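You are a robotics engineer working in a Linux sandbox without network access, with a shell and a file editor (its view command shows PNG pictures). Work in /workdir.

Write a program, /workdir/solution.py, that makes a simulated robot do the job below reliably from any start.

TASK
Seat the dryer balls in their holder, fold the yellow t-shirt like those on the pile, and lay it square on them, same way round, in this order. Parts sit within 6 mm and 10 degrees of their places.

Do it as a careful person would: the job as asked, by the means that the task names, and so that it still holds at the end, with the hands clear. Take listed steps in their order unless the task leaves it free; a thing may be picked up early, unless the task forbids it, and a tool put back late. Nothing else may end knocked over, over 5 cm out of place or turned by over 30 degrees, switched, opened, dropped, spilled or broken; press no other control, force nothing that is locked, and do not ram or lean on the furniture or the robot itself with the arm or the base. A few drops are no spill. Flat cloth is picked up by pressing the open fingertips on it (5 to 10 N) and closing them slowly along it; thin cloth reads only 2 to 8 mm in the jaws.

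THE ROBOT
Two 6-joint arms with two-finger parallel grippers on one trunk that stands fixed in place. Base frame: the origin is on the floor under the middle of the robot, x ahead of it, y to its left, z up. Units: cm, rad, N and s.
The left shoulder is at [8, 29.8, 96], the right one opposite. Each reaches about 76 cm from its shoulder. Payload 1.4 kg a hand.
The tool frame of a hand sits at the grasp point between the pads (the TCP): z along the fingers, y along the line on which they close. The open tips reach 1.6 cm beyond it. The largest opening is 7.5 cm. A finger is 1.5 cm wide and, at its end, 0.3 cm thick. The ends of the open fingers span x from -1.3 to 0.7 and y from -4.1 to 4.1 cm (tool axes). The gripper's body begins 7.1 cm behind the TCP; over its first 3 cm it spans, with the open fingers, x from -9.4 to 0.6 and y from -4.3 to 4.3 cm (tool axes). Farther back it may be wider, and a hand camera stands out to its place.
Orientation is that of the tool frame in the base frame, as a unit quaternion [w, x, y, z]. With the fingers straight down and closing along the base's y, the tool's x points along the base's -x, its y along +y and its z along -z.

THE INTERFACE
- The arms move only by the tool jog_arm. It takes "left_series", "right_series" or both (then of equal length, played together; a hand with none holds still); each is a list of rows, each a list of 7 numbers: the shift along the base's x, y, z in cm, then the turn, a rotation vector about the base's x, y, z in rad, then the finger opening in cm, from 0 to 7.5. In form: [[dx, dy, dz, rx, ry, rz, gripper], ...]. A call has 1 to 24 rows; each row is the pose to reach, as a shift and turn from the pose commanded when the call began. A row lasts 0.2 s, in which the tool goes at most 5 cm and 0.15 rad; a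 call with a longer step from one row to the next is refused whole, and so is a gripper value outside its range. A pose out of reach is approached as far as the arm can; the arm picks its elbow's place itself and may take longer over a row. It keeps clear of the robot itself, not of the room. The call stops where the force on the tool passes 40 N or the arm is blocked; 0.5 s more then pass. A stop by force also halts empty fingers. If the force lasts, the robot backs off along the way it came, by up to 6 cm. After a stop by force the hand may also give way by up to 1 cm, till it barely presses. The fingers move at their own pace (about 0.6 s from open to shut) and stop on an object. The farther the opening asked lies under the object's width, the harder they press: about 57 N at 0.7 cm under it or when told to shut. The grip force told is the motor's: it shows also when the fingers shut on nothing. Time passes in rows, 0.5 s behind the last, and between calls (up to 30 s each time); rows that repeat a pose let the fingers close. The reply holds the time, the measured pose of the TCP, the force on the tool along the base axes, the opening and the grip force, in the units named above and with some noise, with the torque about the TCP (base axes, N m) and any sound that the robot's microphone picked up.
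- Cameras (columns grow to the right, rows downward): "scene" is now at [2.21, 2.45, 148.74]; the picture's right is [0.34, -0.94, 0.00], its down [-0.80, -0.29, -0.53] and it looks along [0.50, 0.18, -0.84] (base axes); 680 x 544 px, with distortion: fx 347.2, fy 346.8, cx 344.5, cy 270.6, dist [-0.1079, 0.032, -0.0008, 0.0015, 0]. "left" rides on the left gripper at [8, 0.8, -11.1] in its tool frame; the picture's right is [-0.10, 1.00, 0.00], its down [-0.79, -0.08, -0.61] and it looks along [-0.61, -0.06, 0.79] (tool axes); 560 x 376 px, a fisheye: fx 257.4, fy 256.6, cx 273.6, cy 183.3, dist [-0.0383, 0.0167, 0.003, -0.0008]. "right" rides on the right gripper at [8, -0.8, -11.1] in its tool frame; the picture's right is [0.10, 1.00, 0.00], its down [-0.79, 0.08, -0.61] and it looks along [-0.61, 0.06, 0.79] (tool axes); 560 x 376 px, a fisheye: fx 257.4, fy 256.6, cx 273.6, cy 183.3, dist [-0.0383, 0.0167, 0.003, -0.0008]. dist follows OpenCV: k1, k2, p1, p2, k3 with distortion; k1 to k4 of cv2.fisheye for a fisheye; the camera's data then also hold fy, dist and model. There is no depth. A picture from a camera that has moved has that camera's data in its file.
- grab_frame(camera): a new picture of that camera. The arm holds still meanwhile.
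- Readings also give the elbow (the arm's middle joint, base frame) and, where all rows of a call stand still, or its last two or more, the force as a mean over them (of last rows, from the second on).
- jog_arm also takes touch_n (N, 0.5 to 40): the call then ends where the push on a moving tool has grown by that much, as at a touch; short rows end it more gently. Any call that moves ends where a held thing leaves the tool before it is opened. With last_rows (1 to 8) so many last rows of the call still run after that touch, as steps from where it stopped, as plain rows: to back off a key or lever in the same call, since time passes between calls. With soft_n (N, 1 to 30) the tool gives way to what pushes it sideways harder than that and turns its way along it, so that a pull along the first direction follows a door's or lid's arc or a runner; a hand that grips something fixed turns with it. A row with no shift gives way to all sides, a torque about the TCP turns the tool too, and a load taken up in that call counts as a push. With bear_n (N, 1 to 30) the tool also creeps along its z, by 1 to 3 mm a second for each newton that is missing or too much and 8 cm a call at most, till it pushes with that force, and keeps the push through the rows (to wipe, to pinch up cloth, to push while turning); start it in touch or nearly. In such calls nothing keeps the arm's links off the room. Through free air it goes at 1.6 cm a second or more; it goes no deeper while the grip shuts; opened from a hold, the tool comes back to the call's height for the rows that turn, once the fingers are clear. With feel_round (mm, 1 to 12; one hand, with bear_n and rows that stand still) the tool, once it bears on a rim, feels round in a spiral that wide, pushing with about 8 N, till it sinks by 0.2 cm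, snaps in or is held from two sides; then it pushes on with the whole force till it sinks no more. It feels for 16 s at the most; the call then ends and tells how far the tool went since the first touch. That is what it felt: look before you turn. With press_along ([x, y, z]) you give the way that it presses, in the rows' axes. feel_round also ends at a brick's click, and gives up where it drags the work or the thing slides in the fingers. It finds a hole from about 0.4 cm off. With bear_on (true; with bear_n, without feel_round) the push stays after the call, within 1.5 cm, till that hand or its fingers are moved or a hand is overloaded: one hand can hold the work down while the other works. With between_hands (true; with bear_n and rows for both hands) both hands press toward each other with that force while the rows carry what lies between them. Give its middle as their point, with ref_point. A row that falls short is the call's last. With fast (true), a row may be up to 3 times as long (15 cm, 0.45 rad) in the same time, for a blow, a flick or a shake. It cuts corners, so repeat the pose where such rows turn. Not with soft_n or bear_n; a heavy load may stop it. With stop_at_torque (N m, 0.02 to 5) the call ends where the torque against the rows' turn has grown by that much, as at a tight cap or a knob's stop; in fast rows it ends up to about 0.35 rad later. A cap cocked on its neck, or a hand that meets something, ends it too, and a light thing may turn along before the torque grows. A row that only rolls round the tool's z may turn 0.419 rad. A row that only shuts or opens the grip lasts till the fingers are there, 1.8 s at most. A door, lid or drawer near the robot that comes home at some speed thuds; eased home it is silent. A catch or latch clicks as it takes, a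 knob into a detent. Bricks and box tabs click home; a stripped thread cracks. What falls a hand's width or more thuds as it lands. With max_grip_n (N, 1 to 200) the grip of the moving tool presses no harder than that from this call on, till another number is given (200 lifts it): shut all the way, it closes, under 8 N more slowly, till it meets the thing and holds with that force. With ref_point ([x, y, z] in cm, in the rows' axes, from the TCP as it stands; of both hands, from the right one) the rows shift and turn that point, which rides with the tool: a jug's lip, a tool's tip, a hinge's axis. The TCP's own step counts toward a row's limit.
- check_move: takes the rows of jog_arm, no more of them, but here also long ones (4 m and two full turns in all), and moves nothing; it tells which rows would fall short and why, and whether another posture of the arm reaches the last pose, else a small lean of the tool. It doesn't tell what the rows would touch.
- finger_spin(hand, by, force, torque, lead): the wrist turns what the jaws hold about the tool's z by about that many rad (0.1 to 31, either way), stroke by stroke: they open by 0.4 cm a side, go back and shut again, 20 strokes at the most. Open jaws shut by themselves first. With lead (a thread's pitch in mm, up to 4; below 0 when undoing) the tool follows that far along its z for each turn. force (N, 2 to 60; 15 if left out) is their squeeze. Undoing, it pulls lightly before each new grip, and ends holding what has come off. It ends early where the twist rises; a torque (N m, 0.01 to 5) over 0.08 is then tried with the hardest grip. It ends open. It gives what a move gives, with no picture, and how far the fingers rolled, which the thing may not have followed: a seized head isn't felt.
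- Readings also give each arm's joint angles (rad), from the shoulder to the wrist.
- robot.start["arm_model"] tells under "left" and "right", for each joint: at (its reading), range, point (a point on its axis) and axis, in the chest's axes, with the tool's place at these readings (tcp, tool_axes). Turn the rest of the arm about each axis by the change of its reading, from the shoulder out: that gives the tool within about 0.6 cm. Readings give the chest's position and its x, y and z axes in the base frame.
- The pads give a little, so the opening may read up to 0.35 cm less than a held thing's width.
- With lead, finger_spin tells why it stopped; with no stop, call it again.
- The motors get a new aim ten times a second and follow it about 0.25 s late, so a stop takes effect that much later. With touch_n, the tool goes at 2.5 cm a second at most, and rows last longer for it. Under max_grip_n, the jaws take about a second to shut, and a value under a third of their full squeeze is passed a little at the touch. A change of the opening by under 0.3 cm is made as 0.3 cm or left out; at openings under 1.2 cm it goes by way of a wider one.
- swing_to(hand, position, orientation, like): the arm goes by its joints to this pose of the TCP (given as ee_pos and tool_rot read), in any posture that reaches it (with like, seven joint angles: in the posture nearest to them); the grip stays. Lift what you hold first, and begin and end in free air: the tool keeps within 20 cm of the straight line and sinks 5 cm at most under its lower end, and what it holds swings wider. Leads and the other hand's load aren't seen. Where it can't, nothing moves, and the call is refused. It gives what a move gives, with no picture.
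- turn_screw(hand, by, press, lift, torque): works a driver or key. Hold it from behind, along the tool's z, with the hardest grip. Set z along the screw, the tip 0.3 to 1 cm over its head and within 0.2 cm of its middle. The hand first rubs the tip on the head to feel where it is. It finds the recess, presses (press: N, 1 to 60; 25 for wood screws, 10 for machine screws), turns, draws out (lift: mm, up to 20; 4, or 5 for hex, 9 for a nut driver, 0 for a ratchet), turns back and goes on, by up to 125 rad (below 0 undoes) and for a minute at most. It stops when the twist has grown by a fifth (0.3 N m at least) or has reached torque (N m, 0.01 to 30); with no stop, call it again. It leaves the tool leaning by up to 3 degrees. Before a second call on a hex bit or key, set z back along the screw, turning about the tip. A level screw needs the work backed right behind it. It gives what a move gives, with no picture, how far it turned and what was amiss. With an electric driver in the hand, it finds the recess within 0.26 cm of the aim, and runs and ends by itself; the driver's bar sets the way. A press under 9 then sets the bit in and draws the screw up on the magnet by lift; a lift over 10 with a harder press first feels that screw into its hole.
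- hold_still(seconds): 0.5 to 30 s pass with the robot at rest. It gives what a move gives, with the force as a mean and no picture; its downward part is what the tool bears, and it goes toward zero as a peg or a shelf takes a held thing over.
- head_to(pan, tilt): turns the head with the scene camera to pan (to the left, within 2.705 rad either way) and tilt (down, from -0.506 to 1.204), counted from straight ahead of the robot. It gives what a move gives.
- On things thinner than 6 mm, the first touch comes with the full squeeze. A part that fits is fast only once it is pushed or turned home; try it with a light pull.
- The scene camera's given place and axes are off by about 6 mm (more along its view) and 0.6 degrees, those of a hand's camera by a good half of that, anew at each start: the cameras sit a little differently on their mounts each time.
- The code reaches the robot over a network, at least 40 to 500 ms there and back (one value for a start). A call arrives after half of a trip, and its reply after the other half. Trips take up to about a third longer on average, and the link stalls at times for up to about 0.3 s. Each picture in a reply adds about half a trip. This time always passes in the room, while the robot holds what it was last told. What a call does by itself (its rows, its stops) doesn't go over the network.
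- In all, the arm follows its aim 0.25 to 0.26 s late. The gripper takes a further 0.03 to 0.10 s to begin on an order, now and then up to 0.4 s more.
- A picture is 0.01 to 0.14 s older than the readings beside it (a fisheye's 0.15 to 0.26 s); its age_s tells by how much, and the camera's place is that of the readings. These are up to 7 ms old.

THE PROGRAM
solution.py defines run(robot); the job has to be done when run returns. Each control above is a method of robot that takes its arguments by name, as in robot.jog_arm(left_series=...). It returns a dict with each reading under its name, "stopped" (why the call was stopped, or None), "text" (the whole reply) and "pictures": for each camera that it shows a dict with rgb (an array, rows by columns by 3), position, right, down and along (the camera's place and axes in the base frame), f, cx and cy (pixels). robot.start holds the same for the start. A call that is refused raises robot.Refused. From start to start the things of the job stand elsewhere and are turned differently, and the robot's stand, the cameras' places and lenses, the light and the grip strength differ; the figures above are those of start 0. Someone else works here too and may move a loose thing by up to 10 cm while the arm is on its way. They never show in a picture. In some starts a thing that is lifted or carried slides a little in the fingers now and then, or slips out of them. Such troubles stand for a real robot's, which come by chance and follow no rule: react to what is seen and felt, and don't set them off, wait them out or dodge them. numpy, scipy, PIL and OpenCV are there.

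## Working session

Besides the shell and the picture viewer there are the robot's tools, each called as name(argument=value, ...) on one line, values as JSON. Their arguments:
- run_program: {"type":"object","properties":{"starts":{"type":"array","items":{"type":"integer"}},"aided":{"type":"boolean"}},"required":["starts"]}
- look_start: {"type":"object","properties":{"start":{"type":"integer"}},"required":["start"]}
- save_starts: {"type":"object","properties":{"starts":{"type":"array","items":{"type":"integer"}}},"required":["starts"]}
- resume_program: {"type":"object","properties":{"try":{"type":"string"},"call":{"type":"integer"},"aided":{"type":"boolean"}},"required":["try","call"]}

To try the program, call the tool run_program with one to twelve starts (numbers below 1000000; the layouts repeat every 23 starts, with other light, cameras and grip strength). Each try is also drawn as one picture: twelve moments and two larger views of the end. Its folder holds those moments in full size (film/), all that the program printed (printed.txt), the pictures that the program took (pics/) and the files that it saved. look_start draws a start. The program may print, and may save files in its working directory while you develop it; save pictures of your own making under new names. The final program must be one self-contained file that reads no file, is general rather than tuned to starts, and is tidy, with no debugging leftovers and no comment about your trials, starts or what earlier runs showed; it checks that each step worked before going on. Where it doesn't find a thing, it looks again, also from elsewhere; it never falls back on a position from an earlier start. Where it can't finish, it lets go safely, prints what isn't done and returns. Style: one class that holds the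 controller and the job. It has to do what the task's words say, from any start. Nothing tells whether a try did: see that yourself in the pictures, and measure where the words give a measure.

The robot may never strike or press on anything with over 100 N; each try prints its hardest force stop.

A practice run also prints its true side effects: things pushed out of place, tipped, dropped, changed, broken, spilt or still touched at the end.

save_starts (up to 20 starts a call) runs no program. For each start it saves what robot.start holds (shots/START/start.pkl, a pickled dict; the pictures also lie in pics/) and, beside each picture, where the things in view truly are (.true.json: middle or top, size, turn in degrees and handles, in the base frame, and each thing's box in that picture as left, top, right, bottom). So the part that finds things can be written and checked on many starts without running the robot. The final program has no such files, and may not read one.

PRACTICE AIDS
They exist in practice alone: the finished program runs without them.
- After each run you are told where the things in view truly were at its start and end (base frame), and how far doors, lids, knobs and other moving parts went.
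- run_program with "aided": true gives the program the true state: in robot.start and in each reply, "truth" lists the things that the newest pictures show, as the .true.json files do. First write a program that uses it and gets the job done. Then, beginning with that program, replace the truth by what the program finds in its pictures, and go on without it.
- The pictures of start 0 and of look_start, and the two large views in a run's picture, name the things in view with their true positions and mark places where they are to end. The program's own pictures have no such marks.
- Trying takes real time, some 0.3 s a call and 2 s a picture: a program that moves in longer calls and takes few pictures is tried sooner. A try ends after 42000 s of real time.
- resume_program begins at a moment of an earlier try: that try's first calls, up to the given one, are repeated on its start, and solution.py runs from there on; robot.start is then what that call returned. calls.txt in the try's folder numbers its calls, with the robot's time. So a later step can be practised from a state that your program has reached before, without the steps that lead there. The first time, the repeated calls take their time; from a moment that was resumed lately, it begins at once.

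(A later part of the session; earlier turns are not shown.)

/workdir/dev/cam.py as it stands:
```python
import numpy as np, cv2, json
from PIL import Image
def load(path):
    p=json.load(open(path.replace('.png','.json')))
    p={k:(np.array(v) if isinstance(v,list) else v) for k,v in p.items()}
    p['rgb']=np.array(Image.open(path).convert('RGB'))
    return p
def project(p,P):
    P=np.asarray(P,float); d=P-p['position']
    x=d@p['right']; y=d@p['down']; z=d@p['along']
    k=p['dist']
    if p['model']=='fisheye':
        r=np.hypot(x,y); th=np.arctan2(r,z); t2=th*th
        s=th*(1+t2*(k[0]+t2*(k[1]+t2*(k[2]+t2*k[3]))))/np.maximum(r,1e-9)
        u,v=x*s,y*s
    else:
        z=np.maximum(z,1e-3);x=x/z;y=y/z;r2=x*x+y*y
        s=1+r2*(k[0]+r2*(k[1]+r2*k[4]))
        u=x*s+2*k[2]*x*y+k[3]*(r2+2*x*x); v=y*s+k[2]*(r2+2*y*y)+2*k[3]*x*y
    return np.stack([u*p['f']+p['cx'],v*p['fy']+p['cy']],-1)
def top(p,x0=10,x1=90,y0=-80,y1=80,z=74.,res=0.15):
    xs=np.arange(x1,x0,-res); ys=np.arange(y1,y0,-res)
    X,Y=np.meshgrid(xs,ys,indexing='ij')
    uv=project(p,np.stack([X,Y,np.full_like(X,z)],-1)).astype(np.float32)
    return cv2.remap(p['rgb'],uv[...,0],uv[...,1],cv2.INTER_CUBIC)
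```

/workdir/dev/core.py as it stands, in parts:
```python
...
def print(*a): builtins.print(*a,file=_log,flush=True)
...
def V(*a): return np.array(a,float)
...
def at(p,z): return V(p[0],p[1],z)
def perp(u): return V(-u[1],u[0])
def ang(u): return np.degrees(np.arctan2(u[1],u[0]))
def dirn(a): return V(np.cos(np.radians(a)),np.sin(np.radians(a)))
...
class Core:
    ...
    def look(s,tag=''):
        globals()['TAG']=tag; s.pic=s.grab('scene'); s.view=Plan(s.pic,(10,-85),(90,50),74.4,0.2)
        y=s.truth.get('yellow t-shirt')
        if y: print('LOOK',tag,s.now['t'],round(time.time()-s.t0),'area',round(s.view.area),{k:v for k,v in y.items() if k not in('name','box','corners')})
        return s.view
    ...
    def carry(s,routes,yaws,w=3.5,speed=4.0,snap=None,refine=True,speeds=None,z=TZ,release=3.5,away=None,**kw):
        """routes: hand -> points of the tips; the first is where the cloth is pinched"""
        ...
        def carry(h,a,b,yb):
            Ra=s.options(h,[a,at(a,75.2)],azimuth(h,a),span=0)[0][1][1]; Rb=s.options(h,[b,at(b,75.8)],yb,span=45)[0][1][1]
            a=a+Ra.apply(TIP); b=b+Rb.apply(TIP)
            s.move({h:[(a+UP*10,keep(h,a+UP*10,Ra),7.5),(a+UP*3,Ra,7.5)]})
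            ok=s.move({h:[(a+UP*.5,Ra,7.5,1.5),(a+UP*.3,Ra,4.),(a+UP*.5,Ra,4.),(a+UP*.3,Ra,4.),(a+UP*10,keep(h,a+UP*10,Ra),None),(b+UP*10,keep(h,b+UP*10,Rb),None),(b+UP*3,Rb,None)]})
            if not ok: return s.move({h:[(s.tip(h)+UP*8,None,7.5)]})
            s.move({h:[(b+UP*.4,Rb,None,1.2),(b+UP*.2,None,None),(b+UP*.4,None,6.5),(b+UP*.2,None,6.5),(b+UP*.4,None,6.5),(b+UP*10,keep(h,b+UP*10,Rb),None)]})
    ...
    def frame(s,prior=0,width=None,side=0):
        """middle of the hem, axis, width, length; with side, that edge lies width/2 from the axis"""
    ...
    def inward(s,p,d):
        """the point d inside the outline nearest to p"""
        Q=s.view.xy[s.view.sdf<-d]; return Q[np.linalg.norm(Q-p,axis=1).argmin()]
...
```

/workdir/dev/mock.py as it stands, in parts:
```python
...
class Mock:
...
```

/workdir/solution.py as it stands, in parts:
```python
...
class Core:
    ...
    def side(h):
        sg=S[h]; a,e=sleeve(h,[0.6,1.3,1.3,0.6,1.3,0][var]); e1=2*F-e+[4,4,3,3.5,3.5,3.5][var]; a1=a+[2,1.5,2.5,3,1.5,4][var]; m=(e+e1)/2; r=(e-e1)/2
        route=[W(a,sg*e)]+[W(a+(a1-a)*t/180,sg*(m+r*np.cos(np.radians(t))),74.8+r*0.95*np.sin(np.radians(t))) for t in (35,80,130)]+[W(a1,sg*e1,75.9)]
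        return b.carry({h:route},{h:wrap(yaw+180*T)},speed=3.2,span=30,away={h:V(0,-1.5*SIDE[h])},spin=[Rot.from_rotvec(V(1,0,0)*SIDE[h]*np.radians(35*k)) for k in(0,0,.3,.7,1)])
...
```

View /tmp/a.png

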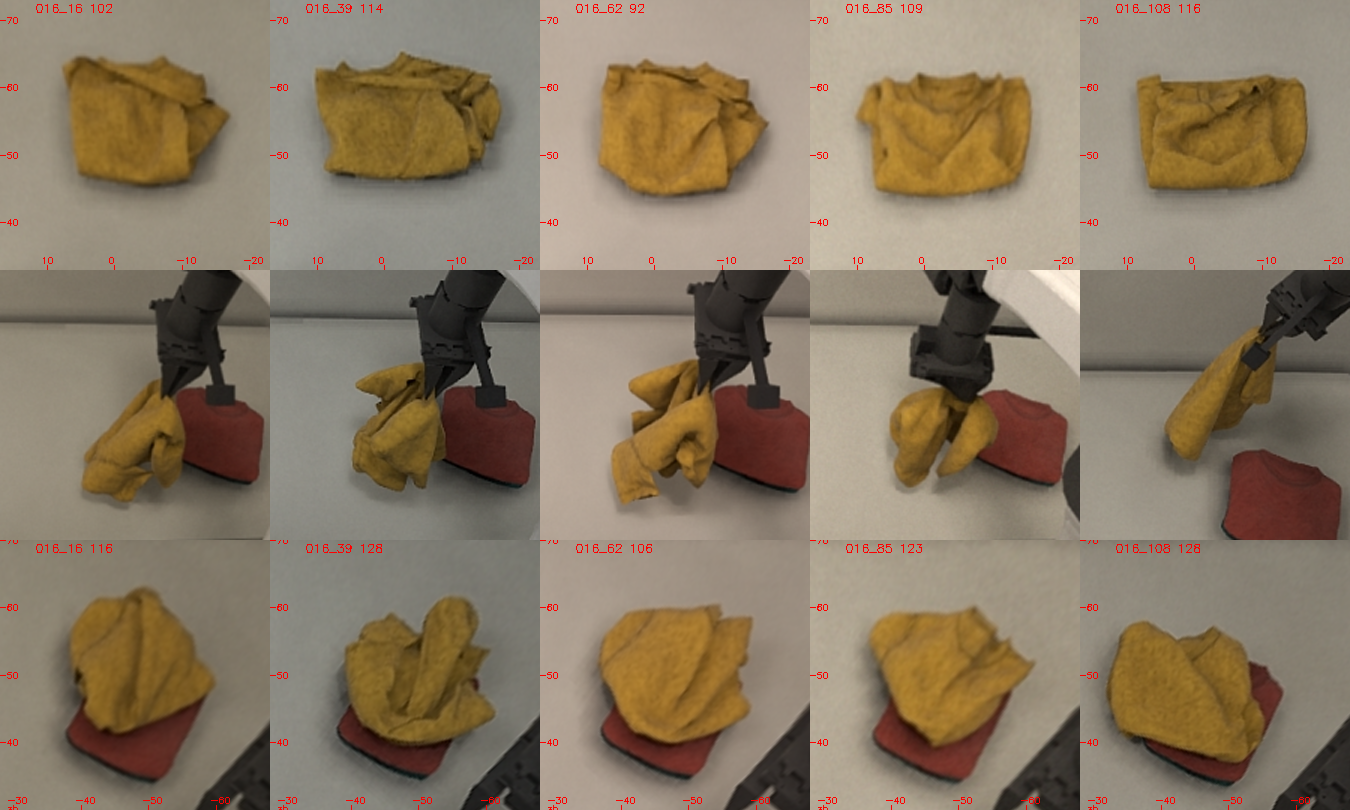

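```bash
cd /workdir; cat > dev/lib.py <<'E'
def wrap(a): return (a+180)%360-180
class Job(Core):
    def axes(s,yaw,width=None,side=0):
        s.o,s.u,w,s.L=s.frame(yaw,width,side); s.v=perp(s.u); s.yaw=ang(s.u); s.C=np.c_[(s.view.C-s.o)@s.u,(s.view.C-s.o)@s.v]
        print('  edges',[(a,*np.round([s.C[abs(s.C[:,0]-a)<.5,1].min(),s.C[abs(s.C[:,0]-a)<.5,1].max()],1).tolist()) for a in(2,10,18,26,32) if a<s.L-1]); return w
    def W(s,a,b,z=74): return at(s.o+s.u*a+s.v*b,z)
    def sleeve(s,h,slope=0):
        sg=-SIDE[h]; C=s.C*[1,sg]; up=C[(C[:,0]>16)&(C[:,1]>14.5)]
        k=up[:,1]-slope*up[:,0]; q=up[k>k.max()-0.9].mean(0); q=s.inward(s.W(q[0],sg*q[1])[:2],0.9); q=V((q-s.o)@s.u,(q-s.o)@s.v*sg); print('  sleeve',h,q); return q
    def flap(s,h,pts,roll=35,**kw):
        sg=-SIDE[h]; n=len(pts)
        return s.carry({h:[s.W(a,sg*b,74+z) for a,b,z in pts]},{h:wrap(s.yaw+180)},speed=3.2,span=30,away={h:V(0,-1.5*SIDE[h])},spin=[Rot.from_rotvec(V(1,0,0)*SIDE[h]*np.radians(roll*max(0,k-1)/(n-2))) for k in range(n)],**kw)
    def arc(s,a,e,a1,e1,z1=1.9):
        m=(e+e1)/2; r=(e-e1)/2
        return [(a,e,0)]+[(a+(a1-a)*t/180,m+r*np.cos(np.radians(t)),0.8+r*0.95*np.sin(np.radians(t))) for t in (35,80,130)]+[(a1,e1,z1)]
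    def packet(s,yaw):
        C=s.view.C; a=min(yaw+np.arange(-40,41.),key=lambda a:np.ptp(C@dirn(a))*np.ptp(C@dirn(a+90))); u=dirn(a); A=C@u; B=C@perp(u)
        c=u*(A.min()+A.max())/2+perp(u)*(B.min()+B.max())/2; print('  packet',c,a,round(np.ptp(B),1),round(np.ptp(A),1)); return c,u,np.ptp(B),np.ptp(A)
def trail(p0,th0,p1,th1,ell):
    g=np.arange(-40,41,2.); K=(p0+p1)/2+np.stack(np.meshgrid(g,g),-1).reshape(-1,2); t=np.linspace(0,1,41)[:,None,None]
    P=(1-t)**3*p0+3*t*(1-t)**2*(p0+K)/2+3*t*t*(1-t)*K+t**3*p1; th=np.full(len(K),np.radians(th0)); TH=[th]; side=0; length=0
    for d in np.diff(P,axis=0):
        a=np.arctan2(d[:,1],d[:,0])-th; ds=np.linalg.norm(d,axis=1); th=th+ds*np.sin(a)/ell; TH.append(th); side=np.maximum(side,1-np.cos(a)); length=length+ds
    k=(abs(wrap(np.degrees(th)-th1))+25*side+0.2*length).argmin()
    print('  trail',K[k],wrap(np.degrees(th[k])-th1),np.degrees(np.arccos(1-side[k])),length[k])
    return [(P[i,k],np.degrees(TH[i][k])) for i in range(0,41,4)]
E
cat > dev/e12.py <<'E'
def run(robot):
    b=Job(robot); b.shift={'left':V(0.6,-0.3),'right':V(1.4,0.7)}; b.look('flat'); Wd=b.axes(180)
    a,e=b.sleeve('left'); k=19.7-e
    b.flap('left',[(a,e,0),(a,e-2.7,5),(a,10,10.5),(a,1+k,11),(a,-1+k,7),(a,1+k,3.5),(a,2.2+k,1.9)]); b.look('l'); b.axes(b.yaw,Wd,1)
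    C=b.C; e=np.median(C[(abs(C[:,0]-7)<1)&(C[:,1]>5),1])-0.7
    b.flap('right',b.arc(7,e,7,17.6-e+1.5,1.5),roll=20); b.look('r1'); b.axes(b.yaw)
    a,e=b.sleeve('right'); off=(b.C[abs(b.C[:,0]-30)<3,1].min()+8.6); print('off',off)
    b.flap('right',b.arc(a,e,a,2*(8.6+off)-e+3.7)); b.look('r2'); b.axes(b.yaw)
E
cat dev/core.py dev/lib.py dev/e12.py > solution.py; python3 - <<'E'
import sys,builtins; sys.path.insert(0,'/workdir/dev')
from mock import *
g={}; exec(open('/workdir/solution.py').read(),g); g['print']=lambda *a: None
m=Mock(85,g); g['run'](m); print(m.n['t'])
E
```

```text
41.9
```

resume_program(try="015_start85", call=55, aided=true)

```text
start 85: the program ran to its end; ended at 173 s after 22 calls; force stops 0; side effects: none; picture: runs/017_start85/film.png
truly, at the start (base frame, cm): ball holder middle [49.9, 32.3, 75.0], turned 148.0 degrees; dryer ball middle [36.7, 14.5, 76.3], turned 28.0 degrees; dryer ball middle [55.5, 12.7, 76.3], turned 153.0 degrees; dryer ball middle [40.9, -21.6, 76.3], turned 107.0 degrees; yellow t-shirt middle [42.9, -7.6, 76.4], its own corners (two of the hem, then the upper outer ends) [[41.5, -5.2, 74.2], [37.8, -0.2, 74.3], [40.0, 0.4, 74.4], [47.9, -12.8, 74.1]], the middle of its top edge [45.1, 4.2, 74.2], 26% lying open
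truly, at the end (base frame, cm): ball holder middle [49.9, 32.3, 75.0], turned 148.0 degrees; dryer ball middle [53.2, 37.7, 76.9], turned 112.0 degrees; dryer ball middle [49.7, 32.0, 77.1], turned -132.0 degrees; dryer ball middle [46.3, 26.8, 76.9], turned -125.0 degrees; yellow t-shirt middle [48.9, -6.6, 74.8], its own corners (two of the hem, then the upper outer ends) [[63.6, 9.3, 74.6], [67.4, -16.0, 75.3], [42.9, -11.4, 76.0], [36.7, -3.1, 77.3]], the middle of its top edge [31.2, -6.4, 74.2], 64% lying open; folded red t-shirt middle [47.6, -49.7, 77.0], turned -115.0 degrees; folded teal t-shirt middle [47.5, -50.7, 75.0], turned -118.0 degrees
```

```bash
cd /workdir; ls; ls runs | tail -30; ls runs/017_start85/pics; cat runs/017_start85/log.txt | tail -60; cat dev/big.py
```

```text
dev
pics
runs
shots
solution.py
start0
009_start44
009_start45
010_start57
011_start57
012_start11
013_start103
013_start11
013_start126
013_start34
013_start57
013_start80
014_start108
014_start131
014_start16
014_start39
014_start62
014_start85
015_start108
015_start131
015_start16
015_start39
015_start62
015_start85
016_start108
016_start131
016_start16
016_start39
016_start62
016_start85
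017_start85
077_scene.json
077_scene.png
080_left.json
080_left.png
085_scene.json
085_scene.png
088_right.json
088_right.png
093_scene.json
093_scene.png
096_right.json
096_right.png
101_scene.json
101_scene.png
LOOK flat 132.7 2 area 1094 {'centre': [47.5, -4.3, 74.4], 'top_z': 76.1, 'own_corners': [[66.2, 10.7, 75.1], [68.0, -16.8, 74.8], [39.2, -26.2, 75.3], [36.2, 15.6, 74.3]], 'lies_open': 0.97, 'neck': [30.0, -5.8, 74.2]}
  frame [66.2 -3.3] -178 W 27.7 L 37.3 fill 1.0
  edges [(2, -13.6, 13.8), (10, -13.9, 13.8), (18, -14.0, 14.5), (26, -19.9, 21.0), (32, -14.2, 15.8)]
  sleeve left [28.3 19.5]
  style [(2, 0)] gap 99
  offset left [ 0.7 -0.1] n 138 cost 0.18
  closed left 139.0 [37.9 14.4 74.2] want [37.9 15.1] [0.8, -1.2, 5.9] 0.26
LOOK l 147.1 135 area 837 {'centre': [47.5, -6.7, 74.7], 'top_z': 78.7, 'own_corners': [[62.1, 10.2, 74.6], [67.9, -16.8, 74.9], [39.1, -26.2, 75.2], [35.6, -2.5, 77.4]], 'lies_open': 0.75, 'neck': [30.0, -5.5, 74.2]}
  frame [66.3 -3.7] 180 W 27.7 L 37.5 fill 1.02
  edges [(2, -9.3, 13.5), (10, -10.1, 13.7), (18, -6.1, 14.5), (26, -5.7, 21.9), (32, -5.3, 16.1)]
  style [(0, 28)] gap 99
  offset right [2.  0.3] n 128 cost 0.13
  closed right 153.6 [ 62.5 -15.8  75.4] want [ 61.3 -16.4] [-0.5, 0.2, 4.4] 0.22
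LOOK r1 160.1 231 area 748 {'centre': [48.9, -6.9, 74.8], 'top_z': 78.5, 'own_corners': [[63.6, 9.3, 74.6], [67.3, -14.1, 75.9], [43.4, -25.3, 75.3], [36.7, -3.1, 77.3]], 'lies_open': 0.67, 'neck': [31.1, -6.3, 74.2]}
  frame [67.1 -3. ] -174 W 22.0 L 37.0 fill 0.89
  edges [(2, -10.9, 11.5), (10, -8.6, 10.2), (18, -6.7, 11.6), (26, -7.0, 19.3), (32, -7.0, 14.0)]
  sleeve right [26.  18.2]
off 1.480380791891271
  style [(6, 0)] gap 99
  offset right [1.6 0.1] n 103 cost 0.14
  closed right 166.1 [ 44.9 -23.4  74.1] want [ 44.8 -23.7] [-0.6, 0.6, 4.0] 0.4
LOOK r2 172.9 312 area 725 {'centre': [48.9, -6.6, 74.8], 'top_z': 78.5, 'own_corners': [[63.6, 9.3, 74.6], [67.4, -16.0, 75.3], [42.9, -11.4, 76.0], [36.7, -3.1, 77.3]], 'lies_open': 0.64, 'neck': [31.2, -6.4, 74.2]}
  frame [67.3 -3.4] -171 W 23.1 L 37.0 fill 0.9
  edges [(2, -12.1, 11.6), (10, -9.4, 11.2), (18, -8.0, 12.0), (26, -8.8, 11.0), (32, -9.1, 9.6)]
"""big.py xc yc D cols run:idx ... : rectified scene pictures"""
import sys,os
sys.path.insert(0,'/workdir/dev')
from cam import *
xc,yc,D=map(float,sys.argv[1:4]); cols=int(sys.argv[4]); S=int(os.environ.get('S',360)); Z=float(os.environ.get('Z',74.5)); ims=[]
for a in sys.argv[5:]:
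    r,ns=a.split(':')
    for n in ns.split(','):
        im=top(load(f'/workdir/runs/{r}/pics/{int(n):03d}_scene.png'),x0=xc-D/2,x1=xc+D/2,y0=yc-D/2,y1=yc+D/2,res=D/S,z=Z)[:S,:S].copy()
        for g in range(-100,101,10):
            k=int((xc+D/2-g)*S/D); cv2.line(im,(0,k),(5,k),(255,0,0)); cv2.putText(im,str(g),(6,k+3),0,0.3,(255,0,0))
            k=int((yc+D/2-g)*S/D); cv2.line(im,(k,S-5),(k,S),(255,0,0)); cv2.putText(im,str(g),(k-6,S-7),0,0.3,(255,0,0))
        cv2.putText(im,r.replace('start','')+' '+n,(35,12),0,0.4,(255,0,0),1); ims.append(im)
while len(ims)%cols: ims.append(ims[0]*0)
Image.fromarray(np.vstack([np.hstack(ims[i:i+cols]) for i in range(0,len(ims),cols)])).save('/tmp/a.png')
```

```bash
cd /workdir; cat dev/core.py
```

```text
import time, os, builtins, itertools
import numpy as np, cv2
from scipy.spatial.transform import Rotation as Rot
from scipy import ndimage
np.set_printoptions(precision=1,suppress=True,linewidth=160)
START=int(os.getcwd().split('start')[-1].split('_')[0]) if 'start' in os.getcwd() else -1
_log=open('log.txt','a') if START>=0 else None
def print(*a): builtins.print(*a,file=_log,flush=True)
DOWN=Rot.from_matrix(np.diag([-1.,1,-1]))
HANDS=('left','right'); SIDE={'left':1,'right':-1}; TZ=74.0
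def V(*a): return np.array(a,float)
def unit(a): a=np.asarray(a,float); return a/max(np.linalg.norm(a),1e-9)
def at(p,z): return V(p[0],p[1],z)
def perp(u): return V(-u[1],u[0])
def ang(u): return np.degrees(np.arctan2(u[1],u[0]))
def dirn(a): return V(np.cos(np.radians(a)),np.sin(np.radians(a)))
UP=V(0,0,1); TIP=V(-0.3,0,1.6)
LIM=np.array([[-2.58,3.01],[-1.53,2.05],[0.035,3.05],[-1.535,1.535],[0.035,3.10],[-2.059,2.059]])
def ik(h,tip,R):
    """margin to the limits (negative: out of reach), elbow, wrist"""
    M=R.as_matrix(); s=SIDE[h]; S=V(6,30*s,96)
    w=tip-M@(TIP+V(4.4,0,16.63))-S
    a=np.arctan2(w[1],w[0]); rad=V(np.cos(a),np.sin(a),0); n=V(-np.sin(a),np.cos(a),0)
    z=M[:,2]; phi=np.arctan2(-z[2],z@rad)
    if phi<-2.0: phi+=2*np.pi
    r=w@rad-2-7.4*np.cos(phi); hh=w[2]+7.4*np.sin(phi)
    d=np.hypot(r,hh); A,B=26.4,25.224
    if d>A+B-0.05: return -1,None
    el=np.arccos(np.clip((d*d-A*A-B*B)/(2*A*B),-1,1))
    q2=np.arctan2(r,hh)-np.arctan2(B*np.sin(el),A+B*np.cos(el))
    q3=el+0.2402
    q4=phi-(q2+q3-np.pi/2)
    l=rad*np.cos(phi)-UP*np.sin(phi); ax=np.cross(n,-l)
    q5=np.pi/2+s*np.arcsin(np.clip(z@n,-1,1))
    x=-M[:,0]; q6=np.arctan2(np.cross(ax,x)@z,ax@x)*-s
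    q=V(-s*a,q2,q3,q4,q5,q6)
    m=min(np.min(q-LIM[:,0]),np.min(LIM[:,1]-q),(A+B-d)/25)
    elbow=S+rad*(2+A*np.sin(q2))+UP*A*np.cos(q2); wrist=S+rad*(2+r)+UP*hh
    pts=[elbow+(wrist-elbow)*k for k in (0.25,.5,.75,1)]+[S+w]+[tip+M@V(*k) for k in ((-4,0,-12),(5,0,-13),(-4,0,-17))]
    return m,np.array(pts)
def orient(yaw=0.,tilt=0.,az=None):
    az=np.radians(yaw if az is None else az)
    return Rot.from_rotvec(V(np.sin(az),-np.cos(az),0)*np.radians(tilt))*Rot.from_euler('z',yaw,degrees=True)*DOWN
def azimuth(h,p): return np.degrees(np.arctan2(p[1]-30*SIDE[h],p[0]-6))
def keep(h,p,R,margin=0.1):
    az=np.radians(azimuth(h,p)); best=(0.03,None)
    for t in np.arange(0,110,3.):
        Q=Rot.from_rotvec(V(np.sin(az),-np.cos(az),0)*np.radians(t))*R; m=ik(h,p,Q)[0]
        if m>margin: return Q
        if m>best[0]+0.004: best=(m,Q)
    return best[1]
def project(p,P):
    d=np.asarray(P,float)-p['position']
    x=d@p['right']; y=d@p['down']; z=d@p['along']; k=p['dist']
    if p['model']=='fisheye':
        r=np.hypot(x,y); th=np.arctan2(r,z); t2=th*th
        s=th*(1+t2*(k[0]+t2*(k[1]+t2*(k[2]+t2*k[3]))))/np.maximum(r,1e-9)
        u,v=x*s,y*s
    else:
        z=np.maximum(z,1e-3);x=x/z;y=y/z;r2=x*x+y*y
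        s=1+r2*(k[0]+r2*(k[1]+r2*k[4]))
        u=x*s+2*k[2]*x*y+k[3]*(r2+2*x*x); v=y*s+k[2]*(r2+2*y*y)+2*k[3]*x*y
    return np.stack([u*p['f']+p['cx'],v*p['fy']+p['cy']],-1)
class Plan:
    """a picture redrawn as seen from above on the level z; index [i,j] lies at lo+res*(i,j)"""
    def __init__(s,pic,lo,hi,z,res):
        s.lo=V(*lo); s.res=res
        s.xy=np.stack(np.meshgrid(np.arange(lo[0],hi[0],res),np.arange(lo[1],hi[1],res),indexing='ij'),-1)
        uv=project(pic,np.dstack([s.xy,np.full(s.xy.shape[:2],z)])).astype(np.float32)
        s.rgb=cv2.remap(pic['rgb'],uv[...,0],uv[...,1],cv2.INTER_LINEAR)
        s.uv=uv; f=np.log(cv2.GaussianBlur(pic['rgb'].astype(np.float32),(0,0),0.6)+6)
        c=np.dstack([f[...,0]-f[...,1],f[...,1]-f[...,2],f[...,1]])
        grey=(abs(c[...,0]-0.05)<0.2)&(abs(c[...,1]-0.1)<0.25); grey&=c[...,2]>np.percentile(c[...,2][grey],60)
        s.a,s.b,s.v=np.moveaxis(cv2.remap(c-np.median(c[grey],0),uv[...,0],uv[...,1],cv2.INTER_LINEAR),-1,0)
        m=(s.b>0.40)&(s.a<0.65*s.b)&(s.a>-0.1)
        s.yellow=cv2.morphologyEx(m.astype(np.uint8),cv2.MORPH_OPEN,np.ones((3,3)))
        cs,_=cv2.findContours(s.yellow,cv2.RETR_EXTERNAL,cv2.CHAIN_APPROX_NONE)
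        s.cs=cs
        if cs:
            c=max(cs,key=cv2.contourArea); s.mask=cv2.drawContours(s.yellow*0,[c],-1,1,-1)>0
            s.C=s.lo+c[:,0,::-1]*res; s.P=s.xy[s.mask]; s.area=s.mask.sum()*res*res
            s.sdf=(ndimage.distance_transform_edt(~s.mask)-ndimage.distance_transform_edt(s.mask))*res
    def sample(s,a,pts):
        pts=np.asarray(pts); ij=(pts[...,:2]-s.lo)/s.res
        return ndimage.map_coordinates(a.astype(np.float32),np.moveaxis(ij,-1,0),order=1,mode='nearest')
class Stop(Exception): pass
class Core:
    def __init__(s,robot):
        s.r=robot; s.now=robot.start; s.t0=time.time()
        s.grip={h:(robot.start[h+'_opening'] if robot.start[h+'_opening']>1.5 else 0.) for h in HANDS}
        s.grip={h:min(g,7.5) for h,g in s.grip.items()}
        s.aim={h:(s.tip(h),s.rot(h)) for h in HANDS}; s.bias={h:V(0,0,0) for h in HANDS}; s.view=None; s.shift={h:V(0,0) for h in HANDS}
    def rot(s,h): q=s.now[h+'_tool_rot']; return Rot.from_quat([q[1],q[2],q[3],q[0]])
    def tip(s,h): return np.array(s.now[h+'_ee_pos'])+s.rot(h).apply(TIP)
    def series(s,h,poses,origin=None):
        p0,R0=origin or s.aim[h]
        return [[*map(float,p-R.apply(TIP)-p0+R0.apply(TIP)),*map(float,(R*R0.inv()).as_rotvec()),float(g)] for p,R,g in poses]
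    def move(s,paths,speed=4.7,turn=0.14,free=True,**kw):
        """paths: hand -> way points (tip,R,opening[,speed]); None keeps the value"""
        cur={h:(*s.aim[h],s.grip[h]) for h in paths}; rows={h:[] for h in paths}
        for k in range(max(len(w) for w in paths.values())):
            nxt={}; n=1
            for h,w in paths.items():
                p,R,g,*v=w[min(k,len(w)-1)]
                nxt[h]=(cur[h][0] if p is None else p-s.bias[h],cur[h][1] if R is None else R,cur[h][2] if g is None else g)
                a=(nxt[h][1]*cur[h][1].inv()).magnitude()
                n=max(n,int(np.ceil(max(np.linalg.norm(nxt[h][0]-cur[h][0])/(v[0] if v else speed),a/turn)-1e-6)))
            for h in paths:
                w=(nxt[h][1]*cur[h][1].inv()).as_rotvec()
                rows[h]+=[(cur[h][0]+(nxt[h][0]-cur[h][0])*i/n,Rot.from_rotvec(w*i/n)*cur[h][1],nxt[h][2]) for i in range(1,n+1)]
            cur=nxt
        if not kw.get('fast'): kw.pop('fast',0)
        for a in range(0,len(rows[h]),24):
            r=s.r.jog_arm(**{h+'_series':s.series(h,rows[h][a:a+24]) for h in paths},**kw); s.now=r
            for h in paths: *s.aim[h],s.grip[h]=rows[h][a:a+24][-1]
            short=[k+': '+str(r[k]) for k in r if 'reach' in k or 'short' in k]
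            if r['stopped'] or short:
                print('stopped:',r['stopped'],short)
                for h in paths: s.aim[h]=(s.tip(h)-s.bias[h],s.rot(h))
                return False
        for h in paths:
            if free:
                s.bias[h]=s.tip(h)-s.aim[h][0]
                if (s.rot(h)*s.aim[h][1].inv()).magnitude()>0.1: print('rot off',h); s.aim[h]=(s.aim[h][0],s.rot(h))
        return True
    def clear(s,paths):
        r=s.r.check_move(**{h+'_series':s.series(h,[(p,R,4) for p,R in w]) for h,w in paths.items()})
        if 'short' in r['text']: print('   check:',r['text'][:110].replace('\n',' '))
        return 'short' not in r['text']
    def options(s,h,pts,yaw,span=40,spin=None,lean=0):
        """ways to hold the hand along pts (pts[1] is the pinch): cost, orientations, arm points"""
        out=[]
        for dy in np.arange(-span,span+1,15.):
            for t in (0,10,20,28,36,43):
                R=orient(yaw+dy,t)
                m=ik(h,pts[1],R)[0]
                if m<0.04: continue
                Rs=[keep(h,p,R if spin is None else (spin[k] if isinstance(spin[k],Rot) else Rot.from_euler('z',spin[k],degrees=True))*R) for k,p in enumerate(pts)]; Rs[1]=R
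                if any(Q is None for Q in Rs): continue
                out.append((abs(dy)+abs(t-lean)*0.7+max(0,0.1-m)*300,Rs,np.array([ik(h,p,Q)[1] for p,Q in zip(pts,Rs)]),(round(yaw+dy),t)))
        return sorted(out,key=lambda o:o[0])
    def choose(s,tips,yaws,**kw):
        opts={h:s.options(h,tips[h],yaws[h],**kw) for h in tips}; ranked=[]
        for combo in itertools.product(*opts.values()):
            c=sum(o[0] for o in combo); gap=99
            if len(combo)==2:
                gap=np.linalg.norm(combo[0][2][:,:,None]-combo[1][2][:,None],axis=-1).min(); c+=max(0,17-gap)*15
            ranked.append((c,gap,combo))
        ranked.sort(key=lambda r:r[0]); worst=0
        for c,gap,combo in ranked:
            if gap<worst+0.7: continue
            if s.clear({h:list(zip(tips[h],o[1])) for h,o in zip(tips,combo)}):
                print('  style',[o[3] for o in combo],'gap',round(gap,1)); return {h:o[1] for h,o in zip(tips,combo)}
            print('   failed',[o[3] for o in combo],round(gap,1))
            if len(combo)==2: worst=gap
        raise Stop('no way to hold the hands')
    def grab(s,cam):
        r=s.r.grab_frame(camera=cam)
        if cam=='scene': s.things=r.get('truth',[]); s.truth={t['name']:t for t in s.things}
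        return r['pictures'][cam]
    def look(s,tag=''):
        globals()['TAG']=tag; s.pic=s.grab('scene'); s.view=Plan(s.pic,(10,-85),(90,50),74.4,0.2)
        y=s.truth.get('yellow t-shirt')
        if y: print('LOOK',tag,s.now['t'],round(time.time()-s.t0),'area',round(s.view.area),{k:v for k,v in y.items() if k not in('name','box','corners')})
        return s.view
    def via(s,h,p,R,start=None):
        """a point half way to (p,R) that keeps the wrist from turning through its stop"""
        p0,R0=start or s.aim[h]; m=(p0+p)/2; m[2]=max(m[2],min(max(p0[2],p[2]),90))
        A,B=(Rot.from_euler('z',-azimuth(h,q),degrees=True)*Q*DOWN.inv() for q,Q in((p0,R0),(p,R)))
        Q=Rot.from_euler('z',azimuth(h,m),degrees=True)*Rot.from_rotvec((A.as_rotvec()+B.as_rotvec())/2)*DOWN
        K=keep(h,m,Q)
        return m,Q if K is None else K,None
    def park(s,*hands):
        paths={}
        for h in hands or HANDS:
            p=V(19,42*SIDE[h],100); a=at(s.tip(h),max(s.tip(h)[2],86))
            Ra=keep(h,a,s.aim[h][1]); Rp=keep(h,p,orient(azimuth(h,p),6)); paths[h]=[(a,Ra,None),s.via(h,p,Rp,(a,Ra)),(p,Rp,None)]
        s.move(paths)
    def fingers(s,h,pic):
        m=np.zeros(pic['rgb'].shape[:2],np.uint8); R=s.rot(h); o=s.tip(h)-R.apply(TIP); w=s.now[h+'_opening']/2
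        for k in (1,-1):
            P=[(x,k*y,2.0) for x in (-1.0,0.6) for y in (w-0.45,w+0.7)]+[(x,k*y,-5) for x in (-3,0.8) for y in (w-0.4,w+3.4)]
            cv2.fillConvexPoly(m,cv2.convexHull(project(pic,o+R.apply(P)).astype(np.int32)),1)
        m[250:]=1; m[cv2.dilate((pic['rgb'].max(2)<8).astype(np.uint8),np.ones((9,9)))>0]=1
        return m
    def offset(s,h,p):
        """where the hand's camera sees the cloth round p, less where the scene camera saw it"""
        pic=s.grab(h); w=Plan(pic,p[:2]-8,p[:2]+8,74.4,0.1); s.dbg=w
        if not w.cs: return V(0,0)
        E=w.lo+np.concatenate(w.cs)[:,0,::-1]*w.res
        w.hidden=cv2.remap(s.fingers(h,pic),w.uv[...,0],w.uv[...,1],cv2.INTER_NEAREST,borderValue=1)
        E=E[(w.sample(w.hidden,E)<0.5)&(np.linalg.norm(E-p[:2],axis=1)<6.5)]
        if len(E)<25: print('  offset',h,'none'); return V(0,0)
        g=np.arange(-2.5,2.51,0.1); D=np.stack(np.meshgrid(g,g,indexing='ij'),-1).reshape(-1,2)
        cost=np.minimum(abs(s.view.sample(s.view.sdf,E[None,::2]-s.shift[h]-D[:,None])+0.1),0.8).mean(1)+0.03*(D**2).sum(1)
        d=D[cost.argmin()]; print('  offset',h,s.shift[h]+d,'n',len(E),'cost',round(cost.min(),2))
        if cost.min()>0.45: return V(0,0)
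        s.shift[h]=s.shift[h]+d*0.7
        return d
    def pinch(s,pts,R,over,w=3.5,press=0.6,refine=True,z=TZ):
        s.move({h:[s.via(h,*over[h]),(over[h][0],over[h][1],w),(at(pts[h],z+3.0),R[h],w,3.5)] for h in pts})
        off={h:(s.offset(h,pts[h]) if refine else V(0,0)) for h in pts}
        gs=[g for g in (w-0.8,w-1.6,w-2.4) if g>1.2]+[0,0,0]
        s.move({h:[(at(pts[h][:2]+off[h],z+0.8),None,w,1.5),(at(pts[h][:2]+off[h],z-press+0.3),None,w,0.7)]+[(at(pts[h][:2]+off[h],z-press-0.2*(i%2)),None,g) for i,g in enumerate(gs)] for h in pts},free=False)
        for h in pts: print('  closed',h,s.now['t'],s.tip(h),'want',pts[h][:2]+off[h],s.now[h+'_contact_force'],s.now[h+'_opening'])
        return off
    def carry(s,routes,yaws,w=3.5,speed=4.0,snap=None,refine=True,speeds=None,z=TZ,release=3.5,away=None,**kw):
        """routes: hand -> points of the tips; the first is where the cloth is pinched"""
        tips={h:[p+at(s.shift[h],0) for p in [r[0]+UP*8]+list(r)+[r[-1]+UP*7]] for h,r in routes.items()}
        if kw.get('spin') is not None: kw['spin']=[0]+list(kw['spin'])+[kw['spin'][-1]]
        Rs=s.choose(tips,yaws,**kw)
        off=s.pinch({h:t[1] for h,t in tips.items()},{h:R[1] for h,R in Rs.items()},{h:(tips[h][0],Rs[h][0]) for h in tips},w=w,refine=refine,z=z)
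        N=len(tips[h:=list(tips)[0]])
        if min(s.now[h+'_opening'] for h in tips)<0.1:
            print('  EMPTY'); s.move({h:[(tips[h][1]+UP*.5,None,w)]*3+[(tips[h][0],Rs[h][0],None)] for h in tips}); s.park(*tips); return False
        way={h:[(tips[h][k]+at(off[h],0),Rs[h][k],None,speeds[k-2] if speeds else speed if k<N-2 else speed*0.7) for k in range(2,N-1)] for h in tips}
        cuts=[0]+list(snap or [])+[N]
        for a,b in zip(cuts,cuts[1:]):
            seg={h:way[h][a:b] for h in tips}
            if b==N:
                for h in tips:
                    e=way[h][-1][0]; d=V(0,0,0) if away is None else at(away[h],0)
                    seg[h]+=[(e+UP*0.2*k,None,release if k>1 else None) for k in (1,2,3,4)]+[(e+UP*2.5+d,Rs[h][-1],None,2),(e+UP*7+d,Rs[h][-1],None,3.5)]
            if not s.move(seg,free=b==N,fast=bool(speeds and max(speeds)>5)):
                s.move({h:[w for w in way[h][-1:]]+[(None,None,release)]*3+[(way[h][-1][0]+UP*7,Rs[h][-1],None)] for h in tips}); s.park(*tips); return False
            if b<N:
                print('  held',[(s.tip(h),s.now[h+'_opening'],s.now[h+'_contact_force']) for h in tips]); s.grab('scene')
        s.park(*tips); return True
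    def balls(s):
        s.look()
        H=s.truth['ball holder']; a=np.radians(H['yaw']+90); c=V(*H['centre'])
        cups=[c+k*6.4*V(np.cos(a),np.sin(a),0) for k in(-1,0,1)]
        bs=sorted([V(*t['centre']) for t in s.things if t['name']=='dryer ball'],key=lambda b:-b[1])
        first=bs[0].copy()
        def carry(h,a,b,yb):
            Ra=s.options(h,[a,at(a,75.2)],azimuth(h,a),span=0)[0][1][1]; Rb=s.options(h,[b,at(b,75.8)],yb,span=45)[0][1][1]
            a=a+Ra.apply(TIP); b=b+Rb.apply(TIP)
            s.move({h:[(a+UP*10,keep(h,a+UP*10,Ra),7.5),(a+UP*3,Ra,7.5)]})
            ok=s.move({h:[(a+UP*.5,Ra,7.5,1.5),(a+UP*.3,Ra,4.),(a+UP*.5,Ra,4.),(a+UP*.3,Ra,4.),(a+UP*10,keep(h,a+UP*10,Ra),None),(b+UP*10,keep(h,b+UP*10,Rb),None),(b+UP*3,Rb,None)]})
            if not ok: return s.move({h:[(s.tip(h)+UP*8,None,7.5)]})
            s.move({h:[(b+UP*.4,Rb,None,1.2),(b+UP*.2,None,None),(b+UP*.4,None,6.5),(b+UP*.2,None,6.5),(b+UP*.4,None,6.5),(b+UP*10,keep(h,b+UP*10,Rb),None)]})
        for tries in range(9):
            s.look(); H=s.truth['ball holder']; c=V(*H['centre']); a=np.radians(H['yaw']+90); cups=[c+k*6.4*V(np.cos(a),np.sin(a),0) for k in(-1,0,1)]
            bs=[V(*t['centre']) for t in s.things if t['name']=='dryer ball']
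            free=[c for c in cups if all(np.linalg.norm((b-c)[:2])>2 for b in bs)]; bs=[b for b in bs if b[2]<76.6]
            if not bs or not free: break
            b=max(bs,key=lambda b:b[1]); cup=free[0]
            if np.hypot(b[0]-6,b[1]-30)>58:
                m=V(first[0],6,76.3); carry('right',b,m,azimuth('right',m)); s.park('right'); continue
            y=(H['yaw']+90-azimuth('left',cup)+90)%180-90+azimuth('left',cup)
            carry('left',b,at(cup,77),y); s.park('left')
    def own(s): y=s.truth['yellow t-shirt']; return np.array(y['own_corners'])[:,:2],V(*y['neck'][:2])
    def frame(s,prior=0,width=None,side=0):
        """middle of the hem, axis, width, length; with side, that edge lies width/2 from the axis"""
        P=s.view.P; C=s.view.C; best=None
        for a in np.arange(prior-30,prior+30.1,1):
            u=dirn(a); A=P@u; B=P@perp(u); a0=np.percentile(A,0.5)-0.15; low=A<a0+16
            b0,b1=np.percentile(B[low],[0.7,99.3])+V(-.15,.15)
            if side: fill=(low&(B*side>max(b0*side,b1*side)-10)).sum()/10
            else: fill=low.sum()/(b1-b0)
            if best is None or fill>best[0]: best=(fill,u,a0,b0,b1,A.max()-0.2)
        fill,u,a0,b0,b1,a1=best
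        if side>0: b0=b1-width
        if side<0: b1=b0+width
        print('  frame',u*a0+perp(u)*(b0+b1)/2,round(ang(u)),'W',round(b1-b0,1),'L',round(a1-a0,1),'fill',round(fill*0.04/16,2))
        return u*a0+perp(u)*(b0+b1)/2,u,b1-b0,a1-a0
    def inward(s,p,d):
        """the point d inside the outline nearest to p"""
        Q=s.view.xy[s.view.sdf<-d]; return Q[np.linalg.norm(Q-p,axis=1).argmin()]
    def lay(s,a,b,yc,prof,slack=0.5,yaws=(-60,60),mid=None,**kw):
        half=np.linalg.norm(a-b)/2-slack; routes={}
        for h,p in zip(HANDS,(a,b)):
            routes[h]=[at(p,TZ),at(p,84)]+[V(x,yc+SIDE[h]*(half-(0.3 if k==len(prof)-1 else 0)),z) for k,(x,z) in enumerate(prof)]
        return s.carry(routes,dict(zip(HANDS,yaws)),span=60,**kw)
```

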